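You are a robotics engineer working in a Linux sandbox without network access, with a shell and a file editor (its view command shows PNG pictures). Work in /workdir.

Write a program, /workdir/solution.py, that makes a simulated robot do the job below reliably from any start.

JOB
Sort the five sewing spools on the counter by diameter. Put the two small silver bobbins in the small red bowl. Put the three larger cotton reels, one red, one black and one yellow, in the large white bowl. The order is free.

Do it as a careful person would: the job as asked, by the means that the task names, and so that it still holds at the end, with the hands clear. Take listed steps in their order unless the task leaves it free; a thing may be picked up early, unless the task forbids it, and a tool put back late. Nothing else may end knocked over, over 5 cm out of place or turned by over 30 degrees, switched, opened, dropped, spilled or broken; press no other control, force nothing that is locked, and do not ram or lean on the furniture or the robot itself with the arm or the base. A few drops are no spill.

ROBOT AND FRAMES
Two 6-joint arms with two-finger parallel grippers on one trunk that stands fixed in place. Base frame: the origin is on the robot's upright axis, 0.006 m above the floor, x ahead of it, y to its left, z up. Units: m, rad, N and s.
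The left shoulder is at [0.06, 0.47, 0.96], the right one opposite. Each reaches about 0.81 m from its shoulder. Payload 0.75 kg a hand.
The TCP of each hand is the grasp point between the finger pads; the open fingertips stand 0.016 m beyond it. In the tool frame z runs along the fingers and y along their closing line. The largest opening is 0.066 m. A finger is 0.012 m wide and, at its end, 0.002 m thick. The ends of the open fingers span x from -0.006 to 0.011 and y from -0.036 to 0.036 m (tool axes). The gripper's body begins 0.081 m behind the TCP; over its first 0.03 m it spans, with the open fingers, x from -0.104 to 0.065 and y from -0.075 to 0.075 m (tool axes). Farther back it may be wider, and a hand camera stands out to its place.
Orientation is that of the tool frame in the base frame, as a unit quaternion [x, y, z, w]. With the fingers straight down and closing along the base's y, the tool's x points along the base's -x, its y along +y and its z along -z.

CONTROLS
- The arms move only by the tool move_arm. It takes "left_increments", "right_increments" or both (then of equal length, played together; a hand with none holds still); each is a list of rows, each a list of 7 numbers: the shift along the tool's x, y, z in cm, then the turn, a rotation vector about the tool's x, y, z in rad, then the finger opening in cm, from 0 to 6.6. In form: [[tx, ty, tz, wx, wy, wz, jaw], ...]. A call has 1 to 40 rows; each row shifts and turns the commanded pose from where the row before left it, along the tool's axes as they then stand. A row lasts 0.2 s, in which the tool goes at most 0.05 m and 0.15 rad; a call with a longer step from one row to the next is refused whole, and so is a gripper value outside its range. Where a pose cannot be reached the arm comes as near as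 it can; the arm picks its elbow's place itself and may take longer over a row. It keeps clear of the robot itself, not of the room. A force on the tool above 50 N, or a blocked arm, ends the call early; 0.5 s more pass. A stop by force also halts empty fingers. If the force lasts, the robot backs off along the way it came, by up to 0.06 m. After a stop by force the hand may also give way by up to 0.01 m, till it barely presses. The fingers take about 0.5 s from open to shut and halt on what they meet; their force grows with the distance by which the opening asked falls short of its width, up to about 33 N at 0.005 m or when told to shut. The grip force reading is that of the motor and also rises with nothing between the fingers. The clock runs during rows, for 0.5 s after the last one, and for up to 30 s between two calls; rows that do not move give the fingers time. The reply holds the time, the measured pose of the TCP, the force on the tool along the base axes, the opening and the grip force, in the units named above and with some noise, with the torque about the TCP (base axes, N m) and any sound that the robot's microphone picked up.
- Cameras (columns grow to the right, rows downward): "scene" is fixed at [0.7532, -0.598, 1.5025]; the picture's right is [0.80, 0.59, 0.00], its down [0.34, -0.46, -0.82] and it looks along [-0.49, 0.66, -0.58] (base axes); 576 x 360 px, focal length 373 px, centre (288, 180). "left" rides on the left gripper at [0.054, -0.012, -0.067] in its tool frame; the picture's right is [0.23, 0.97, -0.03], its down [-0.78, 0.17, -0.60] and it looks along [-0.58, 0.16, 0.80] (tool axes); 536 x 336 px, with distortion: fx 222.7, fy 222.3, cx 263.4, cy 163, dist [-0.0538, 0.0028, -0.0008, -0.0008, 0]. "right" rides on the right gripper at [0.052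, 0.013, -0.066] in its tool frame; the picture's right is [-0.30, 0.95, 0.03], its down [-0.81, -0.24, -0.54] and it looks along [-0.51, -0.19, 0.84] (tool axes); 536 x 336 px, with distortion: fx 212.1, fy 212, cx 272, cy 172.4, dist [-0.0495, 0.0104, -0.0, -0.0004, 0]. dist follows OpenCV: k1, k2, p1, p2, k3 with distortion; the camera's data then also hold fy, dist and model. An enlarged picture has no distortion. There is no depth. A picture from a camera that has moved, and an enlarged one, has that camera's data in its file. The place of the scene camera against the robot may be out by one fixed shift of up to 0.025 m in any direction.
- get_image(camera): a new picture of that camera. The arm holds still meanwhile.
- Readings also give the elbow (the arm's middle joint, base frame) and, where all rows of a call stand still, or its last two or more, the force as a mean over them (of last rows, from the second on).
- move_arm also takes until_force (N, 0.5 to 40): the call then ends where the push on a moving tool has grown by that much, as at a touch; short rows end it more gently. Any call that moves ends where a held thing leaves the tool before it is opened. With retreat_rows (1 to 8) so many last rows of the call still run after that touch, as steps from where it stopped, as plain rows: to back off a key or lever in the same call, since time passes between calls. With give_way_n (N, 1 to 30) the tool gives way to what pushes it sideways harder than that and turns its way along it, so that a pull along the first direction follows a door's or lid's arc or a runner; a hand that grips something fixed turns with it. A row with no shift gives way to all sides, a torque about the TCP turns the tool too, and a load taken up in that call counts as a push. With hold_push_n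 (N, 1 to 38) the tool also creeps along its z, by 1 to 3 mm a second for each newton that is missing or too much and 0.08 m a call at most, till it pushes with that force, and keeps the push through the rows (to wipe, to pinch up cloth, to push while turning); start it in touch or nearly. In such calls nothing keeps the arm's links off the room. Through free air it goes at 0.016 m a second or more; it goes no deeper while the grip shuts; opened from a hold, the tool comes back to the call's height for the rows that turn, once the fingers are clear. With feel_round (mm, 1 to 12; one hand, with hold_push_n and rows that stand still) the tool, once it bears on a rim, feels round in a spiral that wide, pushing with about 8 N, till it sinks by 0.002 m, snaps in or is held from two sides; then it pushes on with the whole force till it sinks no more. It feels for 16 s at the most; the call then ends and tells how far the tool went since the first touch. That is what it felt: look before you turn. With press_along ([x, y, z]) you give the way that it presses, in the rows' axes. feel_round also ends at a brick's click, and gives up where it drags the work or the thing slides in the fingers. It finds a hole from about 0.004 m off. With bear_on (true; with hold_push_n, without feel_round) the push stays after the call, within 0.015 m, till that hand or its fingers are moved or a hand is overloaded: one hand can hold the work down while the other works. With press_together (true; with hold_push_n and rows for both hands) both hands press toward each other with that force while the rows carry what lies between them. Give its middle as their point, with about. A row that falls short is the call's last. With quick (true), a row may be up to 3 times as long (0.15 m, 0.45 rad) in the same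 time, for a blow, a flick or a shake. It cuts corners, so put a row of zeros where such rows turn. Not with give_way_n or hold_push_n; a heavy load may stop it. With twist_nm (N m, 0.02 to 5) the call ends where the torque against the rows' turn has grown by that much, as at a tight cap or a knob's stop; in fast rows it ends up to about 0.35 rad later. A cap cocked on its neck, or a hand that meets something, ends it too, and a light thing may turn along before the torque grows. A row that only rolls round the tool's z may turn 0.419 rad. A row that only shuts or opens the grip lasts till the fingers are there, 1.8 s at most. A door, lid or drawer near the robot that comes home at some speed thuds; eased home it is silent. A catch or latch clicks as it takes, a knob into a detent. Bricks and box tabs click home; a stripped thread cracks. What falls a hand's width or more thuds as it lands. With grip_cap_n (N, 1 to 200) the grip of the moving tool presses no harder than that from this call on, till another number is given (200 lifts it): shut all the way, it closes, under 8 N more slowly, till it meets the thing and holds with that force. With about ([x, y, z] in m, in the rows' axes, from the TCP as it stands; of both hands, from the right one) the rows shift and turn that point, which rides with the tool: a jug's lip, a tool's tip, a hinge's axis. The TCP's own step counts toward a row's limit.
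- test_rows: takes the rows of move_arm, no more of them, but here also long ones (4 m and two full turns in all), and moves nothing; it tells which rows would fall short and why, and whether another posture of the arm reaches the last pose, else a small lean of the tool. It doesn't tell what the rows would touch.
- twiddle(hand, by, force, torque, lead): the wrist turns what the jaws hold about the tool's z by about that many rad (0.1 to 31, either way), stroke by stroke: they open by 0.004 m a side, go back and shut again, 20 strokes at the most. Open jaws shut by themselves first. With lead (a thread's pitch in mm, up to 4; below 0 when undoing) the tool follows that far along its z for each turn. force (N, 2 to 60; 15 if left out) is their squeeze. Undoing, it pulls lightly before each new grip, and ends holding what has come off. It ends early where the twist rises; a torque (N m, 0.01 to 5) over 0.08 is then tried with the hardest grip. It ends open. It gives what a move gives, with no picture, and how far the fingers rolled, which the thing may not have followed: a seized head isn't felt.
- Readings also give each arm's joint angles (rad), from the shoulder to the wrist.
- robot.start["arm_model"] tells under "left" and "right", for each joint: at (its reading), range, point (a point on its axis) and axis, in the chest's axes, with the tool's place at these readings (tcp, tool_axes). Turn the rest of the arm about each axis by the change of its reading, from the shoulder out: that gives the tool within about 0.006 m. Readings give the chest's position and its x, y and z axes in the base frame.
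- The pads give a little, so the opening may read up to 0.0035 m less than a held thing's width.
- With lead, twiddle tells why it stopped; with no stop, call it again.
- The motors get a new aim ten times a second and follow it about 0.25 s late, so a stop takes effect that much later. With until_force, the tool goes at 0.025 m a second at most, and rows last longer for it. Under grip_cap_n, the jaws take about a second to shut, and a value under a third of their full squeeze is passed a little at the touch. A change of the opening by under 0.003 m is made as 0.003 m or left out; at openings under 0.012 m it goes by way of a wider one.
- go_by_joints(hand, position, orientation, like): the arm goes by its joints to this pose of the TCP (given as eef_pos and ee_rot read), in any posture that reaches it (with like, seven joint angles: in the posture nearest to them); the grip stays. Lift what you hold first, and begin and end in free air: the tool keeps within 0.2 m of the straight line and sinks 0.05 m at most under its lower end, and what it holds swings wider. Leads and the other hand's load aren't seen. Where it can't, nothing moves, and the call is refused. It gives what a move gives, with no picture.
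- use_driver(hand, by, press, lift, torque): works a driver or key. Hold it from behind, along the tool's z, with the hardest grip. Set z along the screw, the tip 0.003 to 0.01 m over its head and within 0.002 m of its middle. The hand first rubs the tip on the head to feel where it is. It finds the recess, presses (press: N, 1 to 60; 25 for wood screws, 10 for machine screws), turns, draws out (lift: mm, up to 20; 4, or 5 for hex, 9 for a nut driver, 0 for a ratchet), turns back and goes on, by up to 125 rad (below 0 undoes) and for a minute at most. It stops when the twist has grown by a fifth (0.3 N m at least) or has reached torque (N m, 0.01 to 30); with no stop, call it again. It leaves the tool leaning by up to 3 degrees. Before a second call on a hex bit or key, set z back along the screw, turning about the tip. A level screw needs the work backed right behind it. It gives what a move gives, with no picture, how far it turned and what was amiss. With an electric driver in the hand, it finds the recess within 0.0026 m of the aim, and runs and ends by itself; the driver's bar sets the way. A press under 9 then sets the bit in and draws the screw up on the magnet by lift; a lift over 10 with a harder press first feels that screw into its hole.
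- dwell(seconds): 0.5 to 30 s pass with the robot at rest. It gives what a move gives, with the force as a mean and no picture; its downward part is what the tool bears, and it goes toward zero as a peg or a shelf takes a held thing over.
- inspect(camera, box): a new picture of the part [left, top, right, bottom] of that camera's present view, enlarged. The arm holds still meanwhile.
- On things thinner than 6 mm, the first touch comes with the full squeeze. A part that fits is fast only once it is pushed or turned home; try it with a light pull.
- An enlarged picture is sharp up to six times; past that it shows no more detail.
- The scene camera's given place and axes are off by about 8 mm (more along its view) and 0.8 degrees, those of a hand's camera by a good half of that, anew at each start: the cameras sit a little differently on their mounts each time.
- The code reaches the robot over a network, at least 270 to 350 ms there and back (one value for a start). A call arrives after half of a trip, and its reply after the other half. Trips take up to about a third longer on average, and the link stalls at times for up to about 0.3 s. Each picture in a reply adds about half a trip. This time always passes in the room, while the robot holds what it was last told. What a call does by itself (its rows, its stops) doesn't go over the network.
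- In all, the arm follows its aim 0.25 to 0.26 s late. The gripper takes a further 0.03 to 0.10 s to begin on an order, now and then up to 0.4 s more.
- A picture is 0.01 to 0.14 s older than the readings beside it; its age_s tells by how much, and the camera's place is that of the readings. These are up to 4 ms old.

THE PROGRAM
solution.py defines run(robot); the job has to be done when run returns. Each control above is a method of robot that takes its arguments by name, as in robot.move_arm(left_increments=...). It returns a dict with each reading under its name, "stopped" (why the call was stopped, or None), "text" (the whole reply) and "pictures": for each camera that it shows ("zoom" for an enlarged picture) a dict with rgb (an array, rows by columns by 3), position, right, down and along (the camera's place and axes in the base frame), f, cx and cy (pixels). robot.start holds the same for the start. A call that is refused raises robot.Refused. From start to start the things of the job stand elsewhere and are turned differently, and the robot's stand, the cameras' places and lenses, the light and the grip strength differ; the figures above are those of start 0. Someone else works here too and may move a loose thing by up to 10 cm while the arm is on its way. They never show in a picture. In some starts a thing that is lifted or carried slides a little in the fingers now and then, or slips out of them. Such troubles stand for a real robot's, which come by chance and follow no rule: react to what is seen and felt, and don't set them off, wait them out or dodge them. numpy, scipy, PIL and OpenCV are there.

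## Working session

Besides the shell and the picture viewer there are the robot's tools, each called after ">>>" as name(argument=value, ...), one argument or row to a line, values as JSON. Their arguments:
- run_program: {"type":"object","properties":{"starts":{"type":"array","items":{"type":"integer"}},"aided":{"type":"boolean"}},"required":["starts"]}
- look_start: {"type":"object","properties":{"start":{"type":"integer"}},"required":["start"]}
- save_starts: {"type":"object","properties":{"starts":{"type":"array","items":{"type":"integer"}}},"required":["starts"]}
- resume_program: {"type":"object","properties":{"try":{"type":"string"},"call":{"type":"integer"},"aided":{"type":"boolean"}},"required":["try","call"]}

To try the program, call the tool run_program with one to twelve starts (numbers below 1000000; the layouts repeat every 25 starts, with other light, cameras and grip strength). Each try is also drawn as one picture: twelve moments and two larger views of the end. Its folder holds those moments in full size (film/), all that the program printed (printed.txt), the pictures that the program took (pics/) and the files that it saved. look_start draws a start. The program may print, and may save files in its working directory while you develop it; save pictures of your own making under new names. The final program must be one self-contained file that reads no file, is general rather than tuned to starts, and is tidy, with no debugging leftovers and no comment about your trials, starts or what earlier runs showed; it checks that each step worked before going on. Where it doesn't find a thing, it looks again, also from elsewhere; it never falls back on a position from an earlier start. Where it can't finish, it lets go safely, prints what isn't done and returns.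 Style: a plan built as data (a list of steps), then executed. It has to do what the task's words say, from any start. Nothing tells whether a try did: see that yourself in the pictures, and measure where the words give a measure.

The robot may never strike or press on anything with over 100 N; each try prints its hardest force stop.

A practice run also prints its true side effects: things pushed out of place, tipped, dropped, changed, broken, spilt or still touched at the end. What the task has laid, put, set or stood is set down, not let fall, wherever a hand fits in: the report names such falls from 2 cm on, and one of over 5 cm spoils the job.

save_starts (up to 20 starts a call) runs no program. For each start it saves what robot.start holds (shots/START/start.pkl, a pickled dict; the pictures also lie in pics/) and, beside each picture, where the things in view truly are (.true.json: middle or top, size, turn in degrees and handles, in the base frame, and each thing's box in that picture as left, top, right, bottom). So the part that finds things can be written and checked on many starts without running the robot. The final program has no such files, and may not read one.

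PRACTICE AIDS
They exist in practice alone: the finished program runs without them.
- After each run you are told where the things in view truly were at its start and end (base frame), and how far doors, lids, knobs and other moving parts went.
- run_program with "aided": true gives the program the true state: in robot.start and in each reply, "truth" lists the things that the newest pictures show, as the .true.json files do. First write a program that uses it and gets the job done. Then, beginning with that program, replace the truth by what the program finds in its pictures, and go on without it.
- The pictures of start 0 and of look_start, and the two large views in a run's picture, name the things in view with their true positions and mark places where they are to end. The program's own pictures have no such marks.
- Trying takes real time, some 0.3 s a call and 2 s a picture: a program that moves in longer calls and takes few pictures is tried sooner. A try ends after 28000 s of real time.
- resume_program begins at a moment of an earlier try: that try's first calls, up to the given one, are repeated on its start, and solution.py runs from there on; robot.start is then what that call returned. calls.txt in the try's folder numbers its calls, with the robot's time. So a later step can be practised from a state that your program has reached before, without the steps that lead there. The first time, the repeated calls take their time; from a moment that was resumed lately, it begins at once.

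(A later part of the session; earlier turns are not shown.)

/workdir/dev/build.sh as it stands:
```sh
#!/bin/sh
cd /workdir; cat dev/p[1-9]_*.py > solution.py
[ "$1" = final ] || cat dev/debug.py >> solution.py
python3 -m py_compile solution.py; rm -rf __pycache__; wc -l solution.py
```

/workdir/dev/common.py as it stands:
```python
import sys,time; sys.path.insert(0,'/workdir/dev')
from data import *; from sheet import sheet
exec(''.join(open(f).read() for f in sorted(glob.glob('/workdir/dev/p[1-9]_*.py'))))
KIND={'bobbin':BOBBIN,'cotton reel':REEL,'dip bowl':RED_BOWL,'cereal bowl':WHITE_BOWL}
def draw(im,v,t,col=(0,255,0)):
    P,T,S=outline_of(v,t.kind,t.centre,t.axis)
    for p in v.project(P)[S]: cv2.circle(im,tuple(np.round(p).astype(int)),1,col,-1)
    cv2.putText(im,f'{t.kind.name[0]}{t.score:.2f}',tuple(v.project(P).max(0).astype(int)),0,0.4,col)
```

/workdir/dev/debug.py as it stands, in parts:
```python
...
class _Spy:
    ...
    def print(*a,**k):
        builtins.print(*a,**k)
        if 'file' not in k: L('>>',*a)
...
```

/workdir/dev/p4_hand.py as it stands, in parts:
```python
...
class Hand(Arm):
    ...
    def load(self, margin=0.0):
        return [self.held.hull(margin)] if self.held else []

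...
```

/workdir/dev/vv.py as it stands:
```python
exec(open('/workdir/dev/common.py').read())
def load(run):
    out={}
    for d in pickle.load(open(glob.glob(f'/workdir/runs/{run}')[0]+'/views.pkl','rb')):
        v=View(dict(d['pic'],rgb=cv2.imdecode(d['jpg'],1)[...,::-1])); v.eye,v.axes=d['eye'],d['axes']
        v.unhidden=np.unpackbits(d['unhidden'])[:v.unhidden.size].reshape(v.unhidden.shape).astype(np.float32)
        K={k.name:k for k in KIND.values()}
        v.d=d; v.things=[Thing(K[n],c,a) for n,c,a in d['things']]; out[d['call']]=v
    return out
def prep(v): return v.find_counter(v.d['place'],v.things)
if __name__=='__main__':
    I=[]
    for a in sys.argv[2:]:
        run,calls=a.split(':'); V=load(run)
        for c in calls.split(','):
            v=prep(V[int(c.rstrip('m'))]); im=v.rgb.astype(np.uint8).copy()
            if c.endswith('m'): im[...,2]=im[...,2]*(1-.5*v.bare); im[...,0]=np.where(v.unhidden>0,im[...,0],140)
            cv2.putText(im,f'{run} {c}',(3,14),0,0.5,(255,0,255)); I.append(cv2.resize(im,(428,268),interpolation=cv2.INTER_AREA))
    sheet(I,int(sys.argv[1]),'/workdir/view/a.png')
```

>>> run_program(
  starts=[100,227,304,405,532,610,713,840,917,1020,1122,1249],
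)

```text
start 100: the program ran to its end; ended at 382 s after 188 calls; force stops 0; side effects: none; picture: runs/024_start100/film.png
truly, at the start (base frame, m): bobbin middle [0.512, -0.065, 0.91], turned 82.0 degrees; dip bowl middle [0.472, -0.277, 0.925], turned 173.0 degrees; bobbin middle [0.449, 0.059, 0.91], turned -62.0 degrees; cotton reel middle [0.622, 0.008, 0.928], turned 120.0 degrees; cereal bowl middle [0.417, 0.256, 0.934], turned 101.0 degrees; cotton reel middle [0.518, 0.229, 0.928], turned 10.0 degrees; cotton reel middle [0.533, 0.172, 0.928], turned -124.0 degrees; milk jug middle [0.603, 0.256, 0.952], turned 178.0 degrees
truly, at the end (base frame, m): bobbin middle [0.47, -0.275, 0.918], turned 66.0 degrees; dip bowl middle [0.476, -0.275, 0.925], turned 171.0 degrees; bobbin middle [0.487, -0.27, 0.917], turned -94.0 degrees; cotton reel middle [0.405, 0.271, 0.935], turned 104.0 degrees; cereal bowl middle [0.417, 0.256, 0.934], turned 101.0 degrees; cotton reel middle [0.436, 0.257, 0.935], turned 9.0 degrees; cotton reel middle [0.407, 0.235, 0.935], turned -81.0 degrees; decaf pod middle [0.629, 0.478, 0.923], turned 175.0 degrees; intense pod middle [0.625, 0.524, 0.923], turned 135.0 degrees; single origin pod middle [0.633, 0.432, 0.923], turned -145.0 degrees; mild pod middle [0.622, 0.57, 0.923], turned 95.0 degrees; pod tray middle [0.65, 0.503, 0.91], turned -85.0 degrees; milk jug middle [0.604, 0.256, 0.952], turned 178.0 degrees; decaf pod middle [0.675, 0.482, 0.923], turned -25.0 degrees; intense pod middle [0.671, 0.528, 0.923], turned -65.0 degrees; single origin pod middle [0.679, 0.436, 0.923], turned 15.0 degrees
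truly, parts that move: baking cabinet top drawer slides from 0 (shut) to 420 (open) mm: 0 at the start, 0 to 0 on the way, 0 at the end

start 227: the program ran to its end; ended at 364 s after 177 calls; force stops 0; side effects: none; picture: runs/024_start227/film.png
truly, at the start (base frame, m): bobbin middle [0.472, -0.137, 0.921], turned 127.0 degrees; dip bowl middle [0.347, -0.136, 0.935], turned 180.0 degrees; bobbin middle [0.467, 0.096, 0.921], turned -81.0 degrees; cotton reel middle [0.339, -0.038, 0.939], turned 38.0 degrees; cereal bowl middle [0.398, 0.271, 0.945], turned 86.0 degrees; cotton reel middle [0.53, 0.033, 0.939], turned -84.0 degrees; cotton reel middle [0.446, -0.033, 0.939], turned 131.0 degrees; orange half middle [0.586, -0.063, 0.94], turned 38.0 degrees; milk jug middle [0.592, 0.278, 0.963], turned -167.0 degrees; fruit board middle [0.618, -0.038, 0.919], turned 38.0 degrees; small water jug middle [0.636, -0.192, 0.95], turned -147.0 degrees; egg middle [0.615, -0.28, 0.951], turned 76.0 degrees
truly, at the end (base frame, m): bobbin middle [0.36, -0.123, 0.928], turned 136.0 degrees; dip bowl middle [0.351, -0.133, 0.935], turned 179.0 degrees; bobbin middle [0.349, -0.133, 0.929], turned -108.0 degrees; cotton reel middle [0.419, 0.27, 0.946], turned 63.0 degrees; cereal bowl middle [0.398, 0.271, 0.945], turned 86.0 degrees; cotton reel middle [0.398, 0.292, 0.946], turned -125.0 degrees; cotton reel middle [0.385, 0.252, 0.946], turned -163.0 degrees; egg middle [0.592, -0.384, 0.951], turned 177.0 degrees; batter jug middle [0.602, -0.575, 0.965], turned 117.0 degrees; decaf pod middle [0.614, 0.436, 0.934], turned 167.0 degrees; intense pod middle [0.616, 0.481, 0.934], turned 127.0 degrees; egg middle [0.603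, -0.332, 0.951], turned 127.0 degrees; mild pod middle [0.619, 0.527, 0.934], turned 87.0 degrees; milk jug middle [0.592, 0.278, 0.963], turned -167.0 degrees; pod tray middle [0.638, 0.457, 0.921], turned -93.0 degrees; egg middle [0.615, -0.28, 0.951], turned 76.0 degrees
truly, parts that move: baking cabinet top drawer slides from 0 (shut) to 420 (open) mm: 0 at the start, 0 to 0 on the way, 0 at the end
Step pick failed: the cotton reel has been moved.

start 304: the program ran to its end; ended at 399 s after 177 calls; force stops 0; side effects: none; picture: runs/024_start304/film.png
truly, at the start (base frame, m): bobbin middle [0.443, -0.233, 0.926], turned -9.0 degrees; dip bowl middle [0.485, -0.401, 0.94], turned 108.0 degrees; bobbin middle [0.458, -0.12, 0.926], turned 101.0 degrees; cotton reel middle [0.68, -0.158, 0.944], turned 97.0 degrees; cereal bowl middle [0.548, 0.035, 0.949], turned 91.0 degrees; cotton reel middle [0.533, -0.117, 0.944], turned 53.0 degrees; cotton reel middle [0.603, -0.219, 0.944], turned -43.0 degrees
truly, at the end (base frame, m): bobbin middle [0.497, -0.397, 0.933], turned -31.0 degrees; dip bowl middle [0.487, -0.398, 0.94], turned 108.0 degrees; bobbin middle [0.48, -0.393, 0.933], turned 80.0 degrees; cotton reel middle [0.557, 0.024, 0.951], turned 152.0 degrees; cereal bowl middle [0.545, 0.038, 0.949], turned 90.0 degrees; cotton reel middle [0.55, 0.056, 0.951], turned 75.0 degrees; cotton reel middle [0.525, 0.03, 0.951], turned -21.0 degrees; egg middle [0.614, -0.543, 0.956], turned 142.0 degrees; egg middle [0.653, -0.507, 0.956], turned 92.0 degrees; egg tray middle [0.671, -0.527, 0.928], turned -137.0 degrees; egg middle [0.692, -0.471, 0.956], turned 40.0 degrees
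truly, parts that move: baking cabinet top drawer slides from 0 (shut) to 420 (open) mm: 83.8 at the start, 83.8 to 83.8 on the way, 83.8 at the end
Step pick failed: the cotton reel is not where it was thought to be.
Step pick failed: the cotton reel is not where it was thought to be.

start 405: the program ran to its end; ended at 486 s after 220 calls; force stops 0; side effects: none; picture: runs/024_start405/film.png
truly, at the start (base frame, m): bobbin middle [0.546, -0.151, 0.92], turned -5.0 degrees; dip bowl middle [0.587, -0.241, 0.935], turned -101.0 degrees; bobbin middle [0.49, 0.095, 0.92], turned -127.0 degrees; cotton reel middle [0.684, -0.083, 0.938], turned -42.0 degrees; cereal bowl middle [0.517, 0.214, 0.944], turned -178.0 degrees; cotton reel middle [0.592, 0.078, 0.938], turned -163.0 degrees; cotton reel middle [0.641, -0.152, 0.938], turned 63.0 degrees
truly, at the end (base frame, m): bobbin middle [0.587, -0.239, 0.928], turned -6.0 degrees; dip bowl middle [0.59, -0.24, 0.935], turned -101.0 degrees; bobbin middle [0.603, -0.235, 0.927], turned 144.0 degrees; cotton reel middle [0.506, 0.233, 0.945], turned -30.0 degrees; cereal bowl middle [0.517, 0.214, 0.944], turned -178.0 degrees; cotton reel middle [0.505, 0.194, 0.945], turned -111.0 degrees; cotton reel middle [0.538, 0.215, 0.945], turned 98.0 degrees
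truly, parts that move: baking cabinet top drawer slides from 0 (shut) to 420 (open) mm: 0 at the start, 0 to 0 on the way, 0 at the end
Step pick failed: the cotton reel has been moved.

start 532: the program ran to its end; ended at 573 s after 243 calls; force stops 0; side effects: none; picture: runs/024_start532/film.png
truly, at the start (base frame, m): bobbin middle [0.323, -0.096, 0.906], turned 3.0 degrees; dip bowl middle [0.408, -0.345, 0.921], turned 173.0 degrees; bobbin middle [0.495, 0.027, 0.906], turned -93.0 degrees; cotton reel middle [0.517, -0.086, 0.925], turned -111.0 degrees; cereal bowl middle [0.463, 0.157, 0.93], turned 1.0 degrees; cotton reel middle [0.473, -0.158, 0.925], turned 79.0 degrees; cotton reel middle [0.537, -0.024, 0.925], turned 11.0 degrees; small water jug middle [0.595, -0.232, 0.936], turned 167.0 degrees; orange half middle [0.654, -0.075, 0.925], turned 70.0 degrees
truly, at the end (base frame, m): bobbin middle [0.396, -0.351, 0.913], turned -26.0 degrees; dip bowl middle [0.408, -0.345, 0.921], turned 173.0 degrees; bobbin middle [0.412, -0.342, 0.914], turned 135.0 degrees; cotton reel middle [0.451, 0.139, 0.932], turned -42.0 degrees; cereal bowl middle [0.465, 0.157, 0.93], turned 1.0 degrees; cotton reel middle [0.483, 0.152, 0.932], turned 130.0 degrees; cotton reel middle [0.459, 0.176, 0.932], turned 28.0 degrees; egg middle [0.555, -0.477, 0.937], turned 129.0 degrees; egg middle [0.601, -0.45, 0.937], turned 79.0 degrees; egg middle [0.628, -0.498, 0.937], turned -130.0 degrees; egg tray middle [0.614, -0.475, 0.908], turned -150.0 degrees; mild pod middle [0.633, 0.456, 0.919], turned 87.0 degrees; intense pod middle [0.631, 0.41, 0.919], turned 127.0 degrees; egg middle [0.648, -0.425, 0.936], turned 27.0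 degrees; decaf pod middle [0.628, 0.364, 0.919], turned 167.0 degrees; batter jug middle [0.615, -0.647, 0.951], turned 117.0 degrees
truly, parts that move: baking cabinet top drawer slides from 0 (shut) to 420 (open) mm: 0 at the start, 0 to 0 on the way, 0 at the end
Step pick failed: the cotton reel is not where it was thought to be.

start 610: the program ran to its end; ended at 387 s after 134 calls; force stops 0; side effects: none; picture: runs/024_start610/film.png
truly, at the start (base frame, m): bobbin middle [0.287, -0.733, 0.926], turned 105.0 degrees; dip bowl middle [0.208, -0.641, 0.94], turned -102.0 degrees; bobbin middle [0.488, -0.464, 0.926], turned 115.0 degrees; cotton reel middle [0.383, -0.55, 0.944], turned -5.0 degrees; cereal bowl middle [0.582, -0.324, 0.949], turned 51.0 degrees; cotton reel middle [0.458, -0.667, 0.944], turned -51.0 degrees; cotton reel middle [0.373, -0.682, 0.944], turned -108.0 degrees
truly, at the end (base frame, m): bobbin middle [0.287, -0.733, 0.926], turned 105.0 degrees; dip bowl middle [0.208, -0.641, 0.94], turned -102.0 degrees; bobbin middle [0.488, -0.464, 0.926], turned 115.0 degrees; cotton reel middle [0.383, -0.55, 0.944], turned -5.0 degrees; cereal bowl middle [0.582, -0.324, 0.949], turned 51.0 degrees; cotton reel middle [0.596, -0.312, 0.951], turned -28.0 degrees; cotton reel middle [0.587, -0.345, 0.951], turned -17.0 degrees; orange half middle [0.556, -0.622, 0.945], turned 88.0 degrees; fruit board middle [0.554, -0.662, 0.924], turned 88.0 degrees; milk jug middle [0.635, -0.489, 0.967], turned 136.0 degrees; orange half middle [0.553, -0.702, 0.945], turned 88.0 degrees
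truly, parts that move: baking cabinet top drawer slides from 0 (shut) to 420 (open) mm: 60.7 at the start, 60.7 to 60.7 on the way, 60.7 at the end; fridge door turns from 0 (shut) to 112 (open) degrees: 0 at the start, 0 to 0 on the way, 0 at the end
Step check_bowl failed: the red bowl is not where it was thought to be.
Not done: 1 cotton reel(s) not seen in the white bowl.
Not done: 2 bobbin(s) not seen in the red bowl.

start 713: the program ran to its end; ended at 308 s after 157 calls; force stops 0; side effects: none; picture: runs/024_start713/film.png
truly, at the start (base frame, m): bobbin middle [0.3, 0.033, 0.919], turned -55.0 degrees; dip bowl middle [0.392, -0.166, 0.933], turned 25.0 degrees; bobbin middle [0.472, -0.068, 0.919], turned -97.0 degrees; cotton reel middle [0.422, -0.004, 0.937], turned 51.0 degrees; cereal bowl middle [0.355, 0.198, 0.942], turned -5.0 degrees; cotton reel middle [0.529, 0.04, 0.937], turned -104.0 degrees; cotton reel middle [0.448, 0.042, 0.937], turned 92.0 degrees; milk jug middle [0.538, 0.199, 0.96], turned 162.0 degrees; orange half middle [0.656, 0.024, 0.938], turned 78.0 degrees
truly, at the end (base frame, m): bobbin middle [0.402, -0.153, 0.926], turned -67.0 degrees; dip bowl middle [0.393, -0.163, 0.933], turned 26.0 degrees; bobbin middle [0.393, -0.166, 0.926], turned -71.0 degrees; cotton reel middle [0.34, 0.184, 0.944], turned 97.0 degrees; cereal bowl middle [0.355, 0.198, 0.942], turned -5.0 degrees; cotton reel middle [0.35, 0.218, 0.944], turned -132.0 degrees; cotton reel middle [0.376, 0.193, 0.944], turned 143.0 degrees; intense pod middle [0.539, 0.491, 0.932], turned 136.0 degrees; mild pod middle [0.534, 0.536, 0.932], turned 96.0 degrees; decaf pod middle [0.544, 0.445, 0.932], turned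 176.0 degrees; single origin pod middle [0.549, 0.399, 0.932], turned -144.0 degrees; pod tray middle [0.564, 0.47, 0.919], turned -84.0 degrees; intense pod middle [0.585, 0.496, 0.932], turned -64.0 degrees; mild pod middle [0.58, 0.541, 0.932], turned -104.0 degrees; decaf pod middle [0.59, 0.45, 0.932], turned -24.0 degrees; single origin pod middle [0.595, 0.404, 0.932], turned 16.0 degrees
truly, parts that move: baking cabinet top drawer slides from 0 (shut) to 420 (open) mm: 0 at the start, 0 to 0 on the way, 0 at the end
Step pick failed: the cotton reel has been moved.

start 840: the program ran to its end; ended at 441 s after 184 calls; force stops 0; side effects: none; picture: runs/024_start840/film.png
truly, at the start (base frame, m): bobbin middle [0.597, -0.179, 0.906], turned 81.0 degrees; dip bowl middle [0.548, -0.289, 0.921], turned -155.0 degrees; bobbin middle [0.405, -0.009, 0.906], turned 53.0 degrees; cotton reel middle [0.457, 0.008, 0.924], turned 93.0 degrees; cereal bowl middle [0.468, 0.198, 0.93], turned 105.0 degrees; cotton reel middle [0.474, -0.114, 0.924], turned -3.0 degrees; cotton reel middle [0.587, -0.025, 0.924], turned -100.0 degrees
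truly, at the end (base frame, m): bobbin middle [0.559, -0.284, 0.913], turned 80.0 degrees; dip bowl middle [0.548, -0.289, 0.921], turned -155.0 degrees; bobbin middle [0.536, -0.294, 0.913], turned 19.0 degrees; cotton reel middle [0.455, 0.179, 0.931], turned 151.0 degrees; cereal bowl middle [0.468, 0.198, 0.93], turned 105.0 degrees; cotton reel middle [0.489, 0.195, 0.931], turned 23.0 degrees; cotton reel middle [0.458, 0.217, 0.931], turned -88.0 degrees; egg middle [0.67, -0.498, 0.937], turned 180.0 degrees; egg middle [0.679, -0.446, 0.936], turned 130.0 degrees
truly, parts that move: baking cabinet top drawer slides from 0 (shut) to 420 (open) mm: 39.3 at the start, 39.3 to 39.3 on the way, 39.3 at the end
Step pick failed: the cotton reel is not where it was thought to be.

start 917: the program ran to its end; ended at 344 s after 174 calls; force stops 0; side effects: none; picture: runs/024_start917/film.png
truly, at the start (base frame, m): bobbin middle [0.492, -0.033, 0.914], turned -121.0 degrees; dip bowl middle [0.451, -0.237, 0.929], turned 5.0 degrees; bobbin middle [0.466, 0.067, 0.914], turned 151.0 degrees; cotton reel middle [0.661, 0.157, 0.933], turned 170.0 degrees; cereal bowl middle [0.438, 0.26, 0.938], turned 109.0 degrees; cotton reel middle [0.532, 0.117, 0.933], turned -10.0 degrees; cotton reel middle [0.427, 0.089, 0.933], turned 102.0 degrees; batter jug middle [0.601, -0.544, 0.959], turned 115.0 degrees; egg middle [0.615, -0.378, 0.945], turned -176.0 degrees; egg middle [0.62, -0.325, 0.945], turned 134.0 degrees; egg middle [0.625, -0.272, 0.944], turned 83.0 degrees; egg tray middle [0.647, -0.328, 0.916], turned -95.0 degrees
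truly, at the end (base frame, m): bobbin middle [0.461, -0.231, 0.933], turned -128.0 degrees; dip bowl middle [0.451, -0.237, 0.929], turned 5.0 degrees; bobbin middle [0.46, -0.233, 0.921], turned 122.0 degrees; cotton reel middle [0.427, 0.274, 0.939], turned 114.0 degrees; cereal bowl middle [0.436, 0.261, 0.938], turned 110.0 degrees; cotton reel middle [0.426, 0.243, 0.939], turned 42.0 degrees; cotton reel middle [0.458, 0.261, 0.94], turned 121.0 degrees; batter jug middle [0.601, -0.544, 0.959], turned 115.0 degrees; egg middle [0.615, -0.378, 0.945], turned -176.0 degrees; egg middle [0.62, -0.325, 0.945], turned 134.0 degrees; egg middle [0.625, -0.272, 0.944], turned 83.0 degrees; egg tray middle [0.647, -0.328, 0.916], turned -95.0 degrees
truly, parts that move: baking cabinet top drawer slides from 0 (shut) to 420 (open) mm: 0 at the start, 0 to 0 on the way, 0 at the end

start 1020: the program ran to its end; ended at 364 s after 171 calls; force stops 0; side effects: none; picture: runs/024_start1020/film.png
truly, at the start (base frame, m): bobbin middle [0.39, 0.033, 0.908], turned -105.0 degrees; dip bowl middle [0.453, -0.093, 0.923], turned -173.0 degrees; bobbin middle [0.439, 0.107, 0.908], turned 18.0 degrees; cotton reel middle [0.539, 0.07, 0.926], turned -5.0 degrees; cereal bowl middle [0.378, 0.289, 0.932], turned 97.0 degrees; cotton reel middle [0.435, 0.042, 0.926], turned 139.0 degrees; cotton reel middle [0.595, 0.2, 0.926], turned 1.0 degrees; egg middle [0.469, -0.34, 0.939], turned 127.0 degrees; egg middle [0.541, -0.364, 0.939], turned -132.0 degrees; egg middle [0.517, -0.316, 0.938], turned 77.0 degrees; batter jug middle [0.58, -0.524, 0.952], turned 114.0 degrees; egg tray middle [0.529, -0.34, 0.91], turned -152.0 degrees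; egg middle [0.588, -0.34, 0.939], turned 178.0 degrees; egg middle [0.564, -0.291, 0.938], turned 25.0 degrees; milk jug middle [0.644, 0.326, 0.95], turned -173.0 degrees
truly, at the end (base frame, m): bobbin middle [0.45, -0.094, 0.916], turned -138.0 degrees; dip bowl middle [0.455, -0.09, 0.923], turned -173.0 degrees; bobbin middle [0.462, -0.082, 0.915], turned -5.0 degrees; cotton reel middle [0.369, 0.311, 0.933], turned -24.0 degrees; cereal bowl middle [0.378, 0.289, 0.932], turned 97.0 degrees; cotton reel middle [0.398, 0.289, 0.933], turned 160.0 degrees; cotton reel middle [0.365, 0.27, 0.933], turned 40.0 degrees; egg middle [0.469, -0.34, 0.939], turned 127.0 degrees; egg middle [0.541, -0.364, 0.939], turned -132.0 degrees; egg middle [0.517, -0.316, 0.938], turned 77.0 degrees; batter jug middle [0.58, -0.524, 0.952], turned 114.0 degrees; egg tray middle [0.529, -0.34, 0.91], turned -152.0 degrees; egg middle [0.588, -0.34, 0.939], turned 178.0 degrees; single origin pod middle [0.632, 0.439, 0.921], turned -156.0 degrees; decaf pod middle [0.637, 0.485, 0.921], turned 164.0 degrees; intense pod middle [0.641, 0.531, 0.921], turned 124.0 degrees
truly, parts that move: baking cabinet top drawer slides from 0 (shut) to 420 (open) mm: 0 at the start, 0 to 0 on the way, 0 at the end; milk frother start button slides from 0 (shut) to 2 (open) mm: -0 at the start, -0 to -0 on the way, -0 at the end

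start 1122: the program ran to its end; ended at 475 s after 221 calls; force stops 0; side effects: none; picture: runs/024_start1122/film.png
truly, at the start (base frame, m): bobbin middle [0.46, -0.191, 0.909], turned 96.0 degrees; dip bowl middle [0.41, -0.303, 0.923], turned -102.0 degrees; bobbin middle [0.569, 0.105, 0.909], turned -113.0 degrees; cotton reel middle [0.572, -0.009, 0.927], turned 15.0 degrees; cereal bowl middle [0.45, 0.352, 0.932], turned 30.0 degrees; cotton reel middle [0.552, -0.049, 0.927], turned 149.0 degrees; cotton reel middle [0.338, 0.04, 0.927], turned -179.0 degrees; egg middle [0.526, -0.382, 0.939], turned 131.0 degrees; small water jug middle [0.597, -0.251, 0.938], turned -168.0 degrees; egg middle [0.566, -0.345, 0.94], turned -76.0 degrees; egg middle [0.563, -0.42, 0.939], turned -177.0 degrees; egg middle [0.602, -0.383, 0.94], turned -26.0 degrees; milk jug middle [0.616, 0.208, 0.95], turned -129.0 degrees; egg tray middle [0.583, -0.402, 0.911], turned -46.0 degrees; orange half middle [0.672, -0.085, 0.928], turned 93.0 degrees; soda bottle middle [0.728, -0.235, 1.013], turned -108.0 degrees
truly, at the end (base frame, m): bobbin middle [0.424, -0.295, 0.916], turned 87.0 degrees; dip bowl middle [0.413, -0.3, 0.923], turned -102.0 degrees; bobbin middle [0.41, -0.304, 0.917], turned -172.0 degrees; cotton reel middle [0.436, 0.366, 0.934], turned 82.0 degrees; cereal bowl middle [0.45, 0.351, 0.932], turned 31.0 degrees; cotton reel middle [0.444, 0.329, 0.934], turned -92.0 degrees; cotton reel middle [0.471, 0.355, 0.934], turned -161.0 degrees; egg middle [0.526, -0.382, 0.939], turned 131.0 degrees; egg middle [0.563, -0.42, 0.939], turned -177.0 degrees; egg middle [0.566, -0.345, 0.94], turned -76.0 degrees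; egg middle [0.599, -0.459, 0.939], turned -127.0 degrees; egg middle [0.602, -0.383, 0.94], turned -26.0 degrees; egg tray middle [0.583, -0.402, 0.911], turned -46.0 degrees; batter jug middle [0.596, -0.588, 0.953], turned 115.0 degrees; decaf pod middle [0.648, 0.421, 0.922], turned 165.0 degrees; intense pod middle [0.652, 0.467, 0.922], turned 125.0 degrees
truly, parts that move: milk frother start button slides from 0 (shut) to 2 (open) mm: -0 at the start, -0 to -0 on the way, -0 at the end; baking cabinet top drawer slides from 0 (shut) to 420 (open) mm: 0 at the start, 0 to 0 on the way, 0 at the end

start 1249: the program ran to its end; ended at 472 s after 220 calls; force stops 0; side effects: none; picture: runs/024_start1249/film.png
truly, at the start (base frame, m): bobbin middle [0.459, -0.049, 0.921], turned -61.0 degrees; dip bowl middle [0.551, -0.207, 0.936], turned -48.0 degrees; bobbin middle [0.428, 0.188, 0.921], turned 169.0 degrees; cotton reel middle [0.559, -0.037, 0.939], turned 23.0 degrees; cereal bowl middle [0.518, 0.377, 0.945], turned -8.0 degrees; cotton reel middle [0.464, 0.069, 0.939], turned 134.0 degrees; cotton reel middle [0.611, 0.041, 0.939], turned -130.0 degrees; egg middle [0.669, -0.402, 0.952], turned -162.0 degrees; egg middle [0.662, -0.349, 0.951], turned 148.0 degrees; egg middle [0.654, -0.296, 0.951], turned 96.0 degrees
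truly, at the end (base frame, m): bobbin middle [0.565, -0.198, 0.94], turned -81.0 degrees; dip bowl middle [0.553, -0.205, 0.936], turned -51.0 degrees; bobbin middle [0.559, -0.2, 0.928], turned 150.0 degrees; cotton reel middle [0.513, 0.355, 0.946], turned 113.0 degrees; cereal bowl middle [0.518, 0.377, 0.945], turned -8.0 degrees; cotton reel middle [0.534, 0.382, 0.946], turned -177.0 degrees; cotton reel middle [0.502, 0.392, 0.946], turned -141.0 degrees; mild pod middle [0.609, 0.54, 0.934], turned 109.0 degrees; intense pod middle [0.624, 0.497, 0.934], turned 149.0 degrees; decaf pod middle [0.639, 0.453, 0.934], turned -171.0 degrees; single origin pod middle [0.654, 0.41, 0.934], turned -131.0 degrees; mild pod middle [0.652, 0.555, 0.934], turned -91.0 degrees; pod tray middle [0.653, 0.483, 0.921], turned -71.0 degrees; egg middle [0.669, -0.402, 0.952], turned -162.0 degrees; intense pod middle [0.667, 0.512, 0.934], turned -51.0 degrees; egg middle [0.662, -0.349, 0.951], turned 148.0 degrees
truly, parts that move: baking cabinet top drawer slides from 0 (shut) to 420 (open) mm: 74.7 at the start, 74.7 to 74.7 on the way, 74.7 at the end
Step pick failed: the left hand missed the bobbin.
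```

View /workdir/runs/024_start610/film.png

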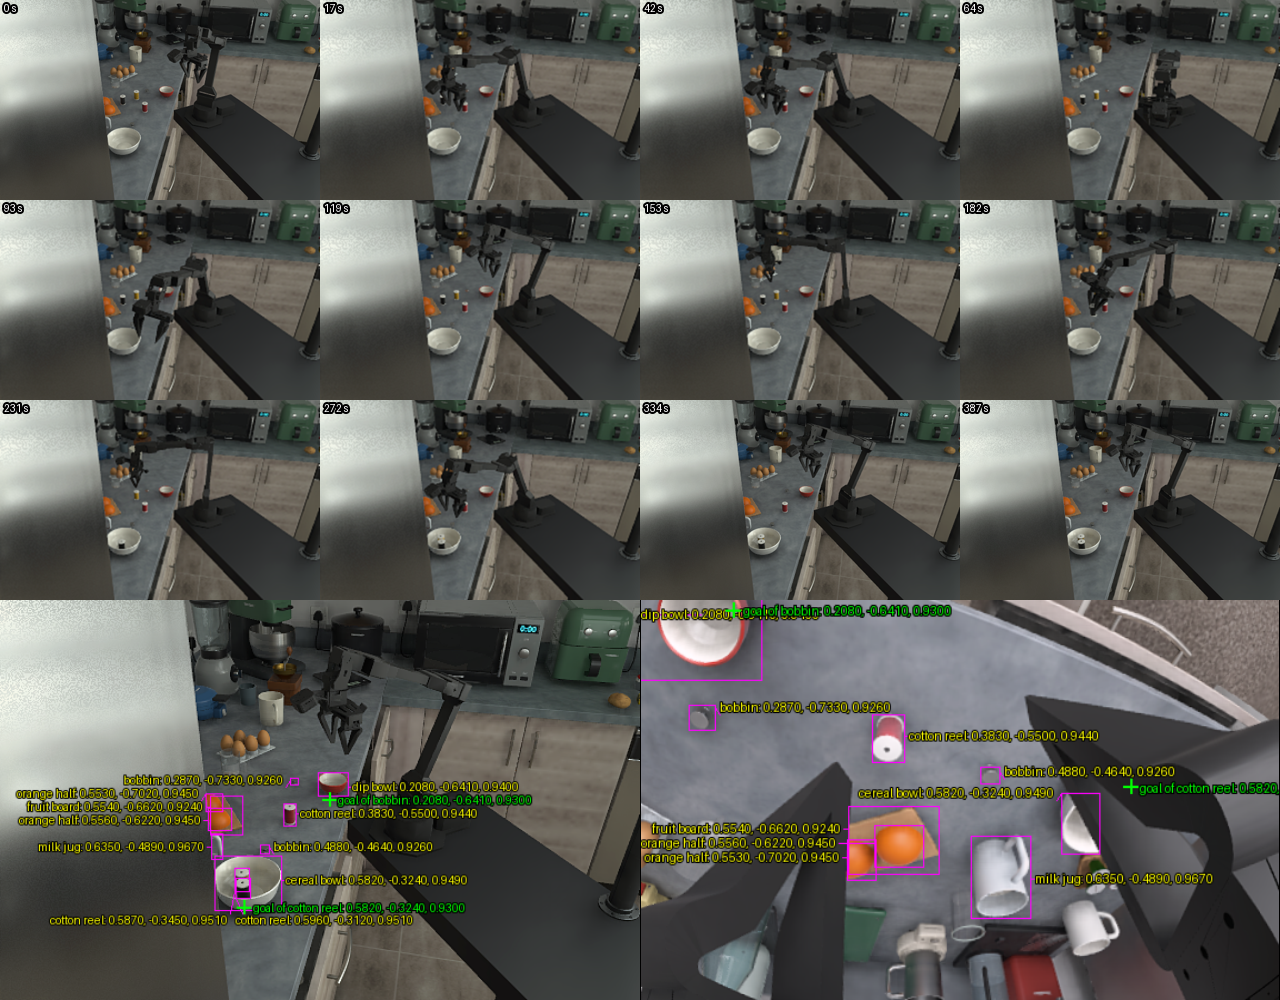

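```bash
cd /workdir; ls runs/024_start610/pics | grep png | tr '\n' ' '; dev/build.sh
```

```text
000_left.png 000_right.png 000_scene.png 003_scene.png 004_zoom.png 005_zoom.png 006_zoom.png 008_zoom.png 011_right.png 013_right.png 014_zoom.png 016_zoom.png 019_right.png 022_right.png 023_zoom.png 025_zoom.png 028_right.png 031_right.png 034_right.png 037_right.png 040_right.png 043_right.png 046_right.png 050_left.png 053_left.png 057_right.png 060_right.png 063_right.png 065_right.png 068_right.png 069_zoom.png 072_right.png 073_zoom.png 082_right.png 083_zoom.png 086_right.png 087_zoom.png 089_right.png 090_zoom.png 102_right.png 103_zoom.png 105_zoom.png 107_right.png 108_zoom.png 111_right.png 112_zoom.png 120_right.png 121_zoom.png 131_right.png 133_zoom.png 134_zoom.png 136_right.png 139_right.png 141_right.png 144_right.png 145_zoom.png 146_zoom.png 151_left.png 154_scene.png 155_zoom.png 156_zoom.png 157_zoom.png 158_zoom.png 161_right.png 163_right.png 164_zoom.png 166_zoom.png 168_right.png 1644 solution.py
```

>>> run_program(
  starts=[610],
  aided=true,
)

```text
start 610: the program ran to its end; ended at 370 s after 133 calls; force stops 0; side effects: none; picture: runs/025_start610/film.png
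truly, at the start (base frame, m): bobbin middle [0.287, -0.733, 0.926], turned 105.0 degrees; dip bowl middle [0.208, -0.641, 0.94], turned -102.0 degrees; bobbin middle [0.488, -0.464, 0.926], turned 115.0 degrees; cotton reel middle [0.383, -0.55, 0.944], turned -5.0 degrees; cereal bowl middle [0.582, -0.324, 0.949], turned 51.0 degrees; cotton reel middle [0.458, -0.667, 0.944], turned -51.0 degrees; cotton reel middle [0.373, -0.682, 0.944], turned -108.0 degrees
truly, at the end (base frame, m): bobbin middle [0.287, -0.733, 0.926], turned 105.0 degrees; dip bowl middle [0.208, -0.641, 0.94], turned -102.0 degrees; bobbin middle [0.488, -0.464, 0.926], turned 115.0 degrees; cotton reel middle [0.383, -0.55, 0.944], turned -5.0 degrees; cereal bowl middle [0.582, -0.324, 0.949], turned 51.0 degrees; cotton reel middle [0.589, -0.346, 0.951], turned 34.0 degrees; cotton reel middle [0.596, -0.309, 0.951], turned -57.0 degrees; orange half middle [0.556, -0.622, 0.945], turned 88.0 degrees; milk jug middle [0.635, -0.489, 0.967], turned 136.0 degrees; fruit board middle [0.554, -0.662, 0.924], turned 88.0 degrees; orange half middle [0.553, -0.702, 0.945], turned 88.0 degrees
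truly, parts that move: baking cabinet top drawer slides from 0 (shut) to 420 (open) mm: 60.7 at the start, 60.7 to 60.7 on the way, 60.7 at the end; fridge door turns from 0 (shut) to 112 (open) degrees: 0 at the start, 0 to 0 on the way, 0 at the end
Step pick failed: the cotton reel has been moved.
Not done: 1 cotton reel(s) not seen in the white bowl.
Not done: 2 bobbin(s) not seen in the red bowl.
calls 133 clock 370.2 cpu 166
```

```bash
cd /workdir; grep -v "carried\|held\|settled\|release\|grasp\|took" runs/025_start610/log.txt | sed 's/err\[[^]]*\] t[0-9]*//g' | cut -c1-210 | awk '!/known/ || NR<22 || NR>60' | head -70; python3 - <<'EOF'
import pickle
V=pickle.load(open('/workdir/runs/025_start610/views.pkl','rb'))
print([(d['call'],d['by'][-3][:6]) for d in V])
EOF
```

```text
[0 0s] SURVEY None None None None
[7 4s]   scene: whi [ 540. -382.  942.] s0.93 
[7 4s] CHECK_BOWL right whi [ 540. -382.  942.] s0.9 None None
[9 17s]   seen whi [ 588. -337.  942.] s0.93  level 912.0 off [0. 0. 0. 0. 0.]
[12 21s]   seen whi [ 586. -329.  950.] s0.96  level 920.9 off [-0.  -0.   1.7 -0.1  0.1]
[13 21s]   in bowl: 
[13 21s] LOOK_OVER right None None [ 0.5 -0.2  0.9]
[15 32s]   known: whi [ 581. -337.  950.] s0.96  | bob [ 487. -478.  918.] s0.89 
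[15 32s] CHECK_BOWL right whi [ 581. -337.  950.] s0.9 None None
[18 37s]   seen whi [ 587. -327.  950.] s0.96  level 920.9 off [-0.  -0.   2.5 -0.2  0.1]
[19 37s]   in bowl: 
[19 37s] LOOK_OVER right None None [ 0.5 -0.2  0.9]
[21 51s]   known: whi [ 578. -332.  950.] s0.96  | bob [ 487. -478.  918.] s0.89 
[21 51s] LOOK_OVER right None None [ 0.5 -0.   0.9]
[23 57s]   known: whi [ 578. -332.  950.] s0.96  | bob [ 487. -478.  918.] s0.89 
[23 57s] LOOK_OVER right None None [ 0.4 -0.1  0.9]
[25 63s]   known: whi [ 578. -332.  950.] s0.96  | bob [ 487. -478.  918.] s0.89 
[25 63s] LOOK_OVER right None None [ 0.4 -0.2  0.9]
[27 68s]   known: whi [ 578. -332.  950.] s0.96  | bob [ 487. -478.  918.] s0.89 
[27 68s] LOOK_OVER right None None [ 0.5 -0.3  0.9]
[29 75s]   known: whi [ 586. -333.  950.] s0.98  | bob [ 487. -469.  927.] s0.89 
[29 75s] LOOK_OVER right None None [ 0.7 -0.2  0.9]
[31 81s] LOOK_OVER right None None [ 0.7 -0.1  0.9]
[33 90s] LOOK_OVER left None None [0.5 0.2 0.9]
[36 102s] LOOK_OVER left None None [0.3 0.1 0.9]
[38 108s] LOOK_OVER right None None [ 0.2 -0.1  0.9]
[41 120s] LOOK_OVER right None None [ 0.2 -0.3  0.9]
[43 126s] LOOK_OVER right None None [ 0.3 -0.4  0.9]
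[46 133s] LOOK_OVER right None None [ 0.5 -0.5  0.9]
[48 141s] PICK right cot [ 453. -673.  945.] s0.9 None None
[51 148s]   seen cot [ 468. -668.  943.] s0.95  level 919.9 off [ 0.1 -0.   3.7 -0.1 -0.1]
[53 155s]   seen cot [ 458. -610.  944.] s0.95  level 919.9 off [ 0.1 -0.   3.7 -0.1 -0.1]
[53 155s] >> Step pick failed: the cotton reel has been moved.
[53 155s] PICK right cot [ 382. -679.  944.] s0.9 None None
[57 163s]   seen cot [ 383. -684.  944.] s0.97  level 919.8 off [ 0.1 -0.   3.9 -0.  -0.2]
[61 170s]   seen cot [ 387. -682.  944.] s0.97  level 919.8 off [ 0.1  0.   4.  -0.1 -1.9]
[65 182s] PUT right cot [ 387. -682.  944.] s0.9 None None
[70 189s]   seen whi [ 587. -321.  950.] s0.98  level 919.8 off [ 0.1  0.   4.  -0.1 -1.9]
[73 194s]   seen whi [ 587. -321.  950.] s0.98  level 920.0 off [ 0.2  0.   4.  -0.1 -2. ]
[78 210s] CHECK_BOWL right whi [ 587. -321.  950.] s0.9 None None
[82 214s]   seen whi [ 587. -321.  950.] s0.98  level 920.1 off [ 0.2  0.   4.  -0.1 -2. ]
[83 214s]   in bowl: cot [ 601. -307.  950.] s0.97 
[83 214s] PICK right cot [ 458. -613.  944.] s0.9 None None
[86 224s]   seen cot [ 454. -613.  944.] s0.95  level 920.0 off [ 0.2  0.   4.  -0.2 -2. ]
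[89 230s]   seen cot [ 456. -611.  944.] s0.95  level 920.1 off [ 0.3  0.1  4.  -0.2 -2.8]
[93 242s] PUT right cot [ 456. -611.  944.] s0.9 None None
[97 250s]   seen whi [ 588. -321.  951.] s0.98  level 920.2 off [ 0.3  0.1  4.  -0.3 -2.7]
[103 267s] CHECK_BOWL right whi [ 588. -321.  951.] s0.9 None None
[107 271s]   seen whi [ 587. -320.  950.] s0.98  level 920.2 off [ 0.3  0.1  4.  -0.3 -2.7]
[108 271s]   in bowl: cot [ 601. -306.  949.] s0.97  | cot [ 593. -342.  949.] s0.95 
[108 271s] LOOK_OVER right None None [ 0.7 -0.4  0.9]
[110 281s] LOOK_OVER right None None [ 0.8 -0.3  0.9]
[112 287s]   known: whi [ 587. -320.  950.] s0.98  | bob [ 499. -464.  926.] s0.89  | bob [ 296. -731.  926.] s0.87 
[112 287s] LOOK_OVER right None None [ 0.8 -0.1  0.9]
[114 296s]   known: whi [ 587. -320.  950.] s0.98  | bob [ 499. -464.  926.] s0.89  | bob [ 296. -731.  926.] s0.87 
[114 296s] LOOK_OVER left None None [0.7 0.1 0.9]
[117 309s]   known: whi [ 587. -320.  950.] s0.98  | bob [ 499. -464.  926.] s0.89  | bob [ 296. -731.  926.] s0.87 
[117 309s] SURVEY None None None None
[124 318s]   scene: whi [ 543. -373.  950.] s0.98  | bob [ 489. -469.  926.] s0.89  | bob [ 296. -731.  926.] s0.87  | cot [ 600. -315.  944.] s0.68 
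[124 318s] CHECK_BOWL right whi [ 543. -373.  950.] s0.9 None None
[126 346s]   seen whi [ 588. -322.  950.] s0.98  level 920.2 off [ 0.3  0.1  4.  -0.3 -2.7]
[129 353s]   seen whi [ 587. -321.  950.] s0.98  level 920.3 off [ 0.3  0.1  4.  -0.3 -2.8]
[130 353s]   in bowl: cot [ 601. -306.  950.] s0.97  | cot [ 593. -343.  950.] s0.95 
[130 353s] LOOK_OVER right None None [ 0.5 -0.2  0.9]
[132 363s]   known: whi [ 587. -321.  950.] s0.98  | bob [ 494. -461.  926.] s0.89  | bob [ 296. -731.  926.] s0.87 
[133 370s] >> Not done: 1 cotton reel(s) not seen in the white bowl.
[133 370s] >> Not done: 2 bobbin(s) not seen in the red bowl.
[133 370s] >> calls 133 clock 370.2 cpu 166
[(3, 'search'), (3, 'search'), (3, 'search'), (4, 'search'), (5, 'search'), (6, 'search'), (7, 'search'), (9, 'glance'), (11, 'glance'), (12, 'close_'), (13, 'count_'), (15, 'glance'), (17, 'glance'), (18, 'close_'), (19, 'count_'), (21, 'glance'), (23, 'glance'), (25, 'glance'), (27, 'glance'), (29, 'glance'), (31, 'glance'), (33, 'glance'), (36, 'glance'), (38, 'glance'), (41, 'glance'), (43, 'glance'), (45, 'glance'), (46, 'search'), (48, 'glance'), (50, 'glance'), (51, 'close_'), (53, 'glance'), (56, 'glance'), (57, 'close_'), (60, 'glance'), (61, 'close_'), (68, 'glance'), (69, 'close_'), (70, 'close_'), (72, 'glance'), (73, 'close_'), (81, 'glance'), (82, 'close_'), (83, 'count_'), (85, 'glance'), (86, 'close_'), (88, 'glance'), (89, 'close_'), (96, 'glance'), (97, 'close_'), (106, 'glance'), (107, 'close_'), (108, 'count_'), (110, 'glance'), (112, 'glance'), (114, 'glance'), (117, 'glance'), (120, 'search'), (120, 'search'), (120, 'search'), (121, 'search'), (122, 'search'), (123, 'search'), (124, 'search'), (126, 'glance'), (128, 'glance'), (129, 'close_'), (130, 'count_'), (132, 'glance')]
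```

```bash
cd /workdir; python3 dev/vv.py 3 025_start610:3,4,5,6,7,43,45,48,56; python3 - <<'EOF'
import pickle,numpy as np,glob
V=pickle.load(open('/workdir/runs/025_start610/views.pkl','rb'))
print({k:v for k,v in V[0]['pic'].items()})
EOF
```

```text
{'position': array([0.8387, 0.5387, 1.7193]), 'right': array([-0.8883,  0.4592,  0.    ]), 'down': array([ 0.2312,  0.4472, -0.8641]), 'along': array([-0.3968, -0.7676, -0.5034]), 'f': 494.5, 'cx': 288.0, 'cy': 180.0, 'age_s': 0.078}
```

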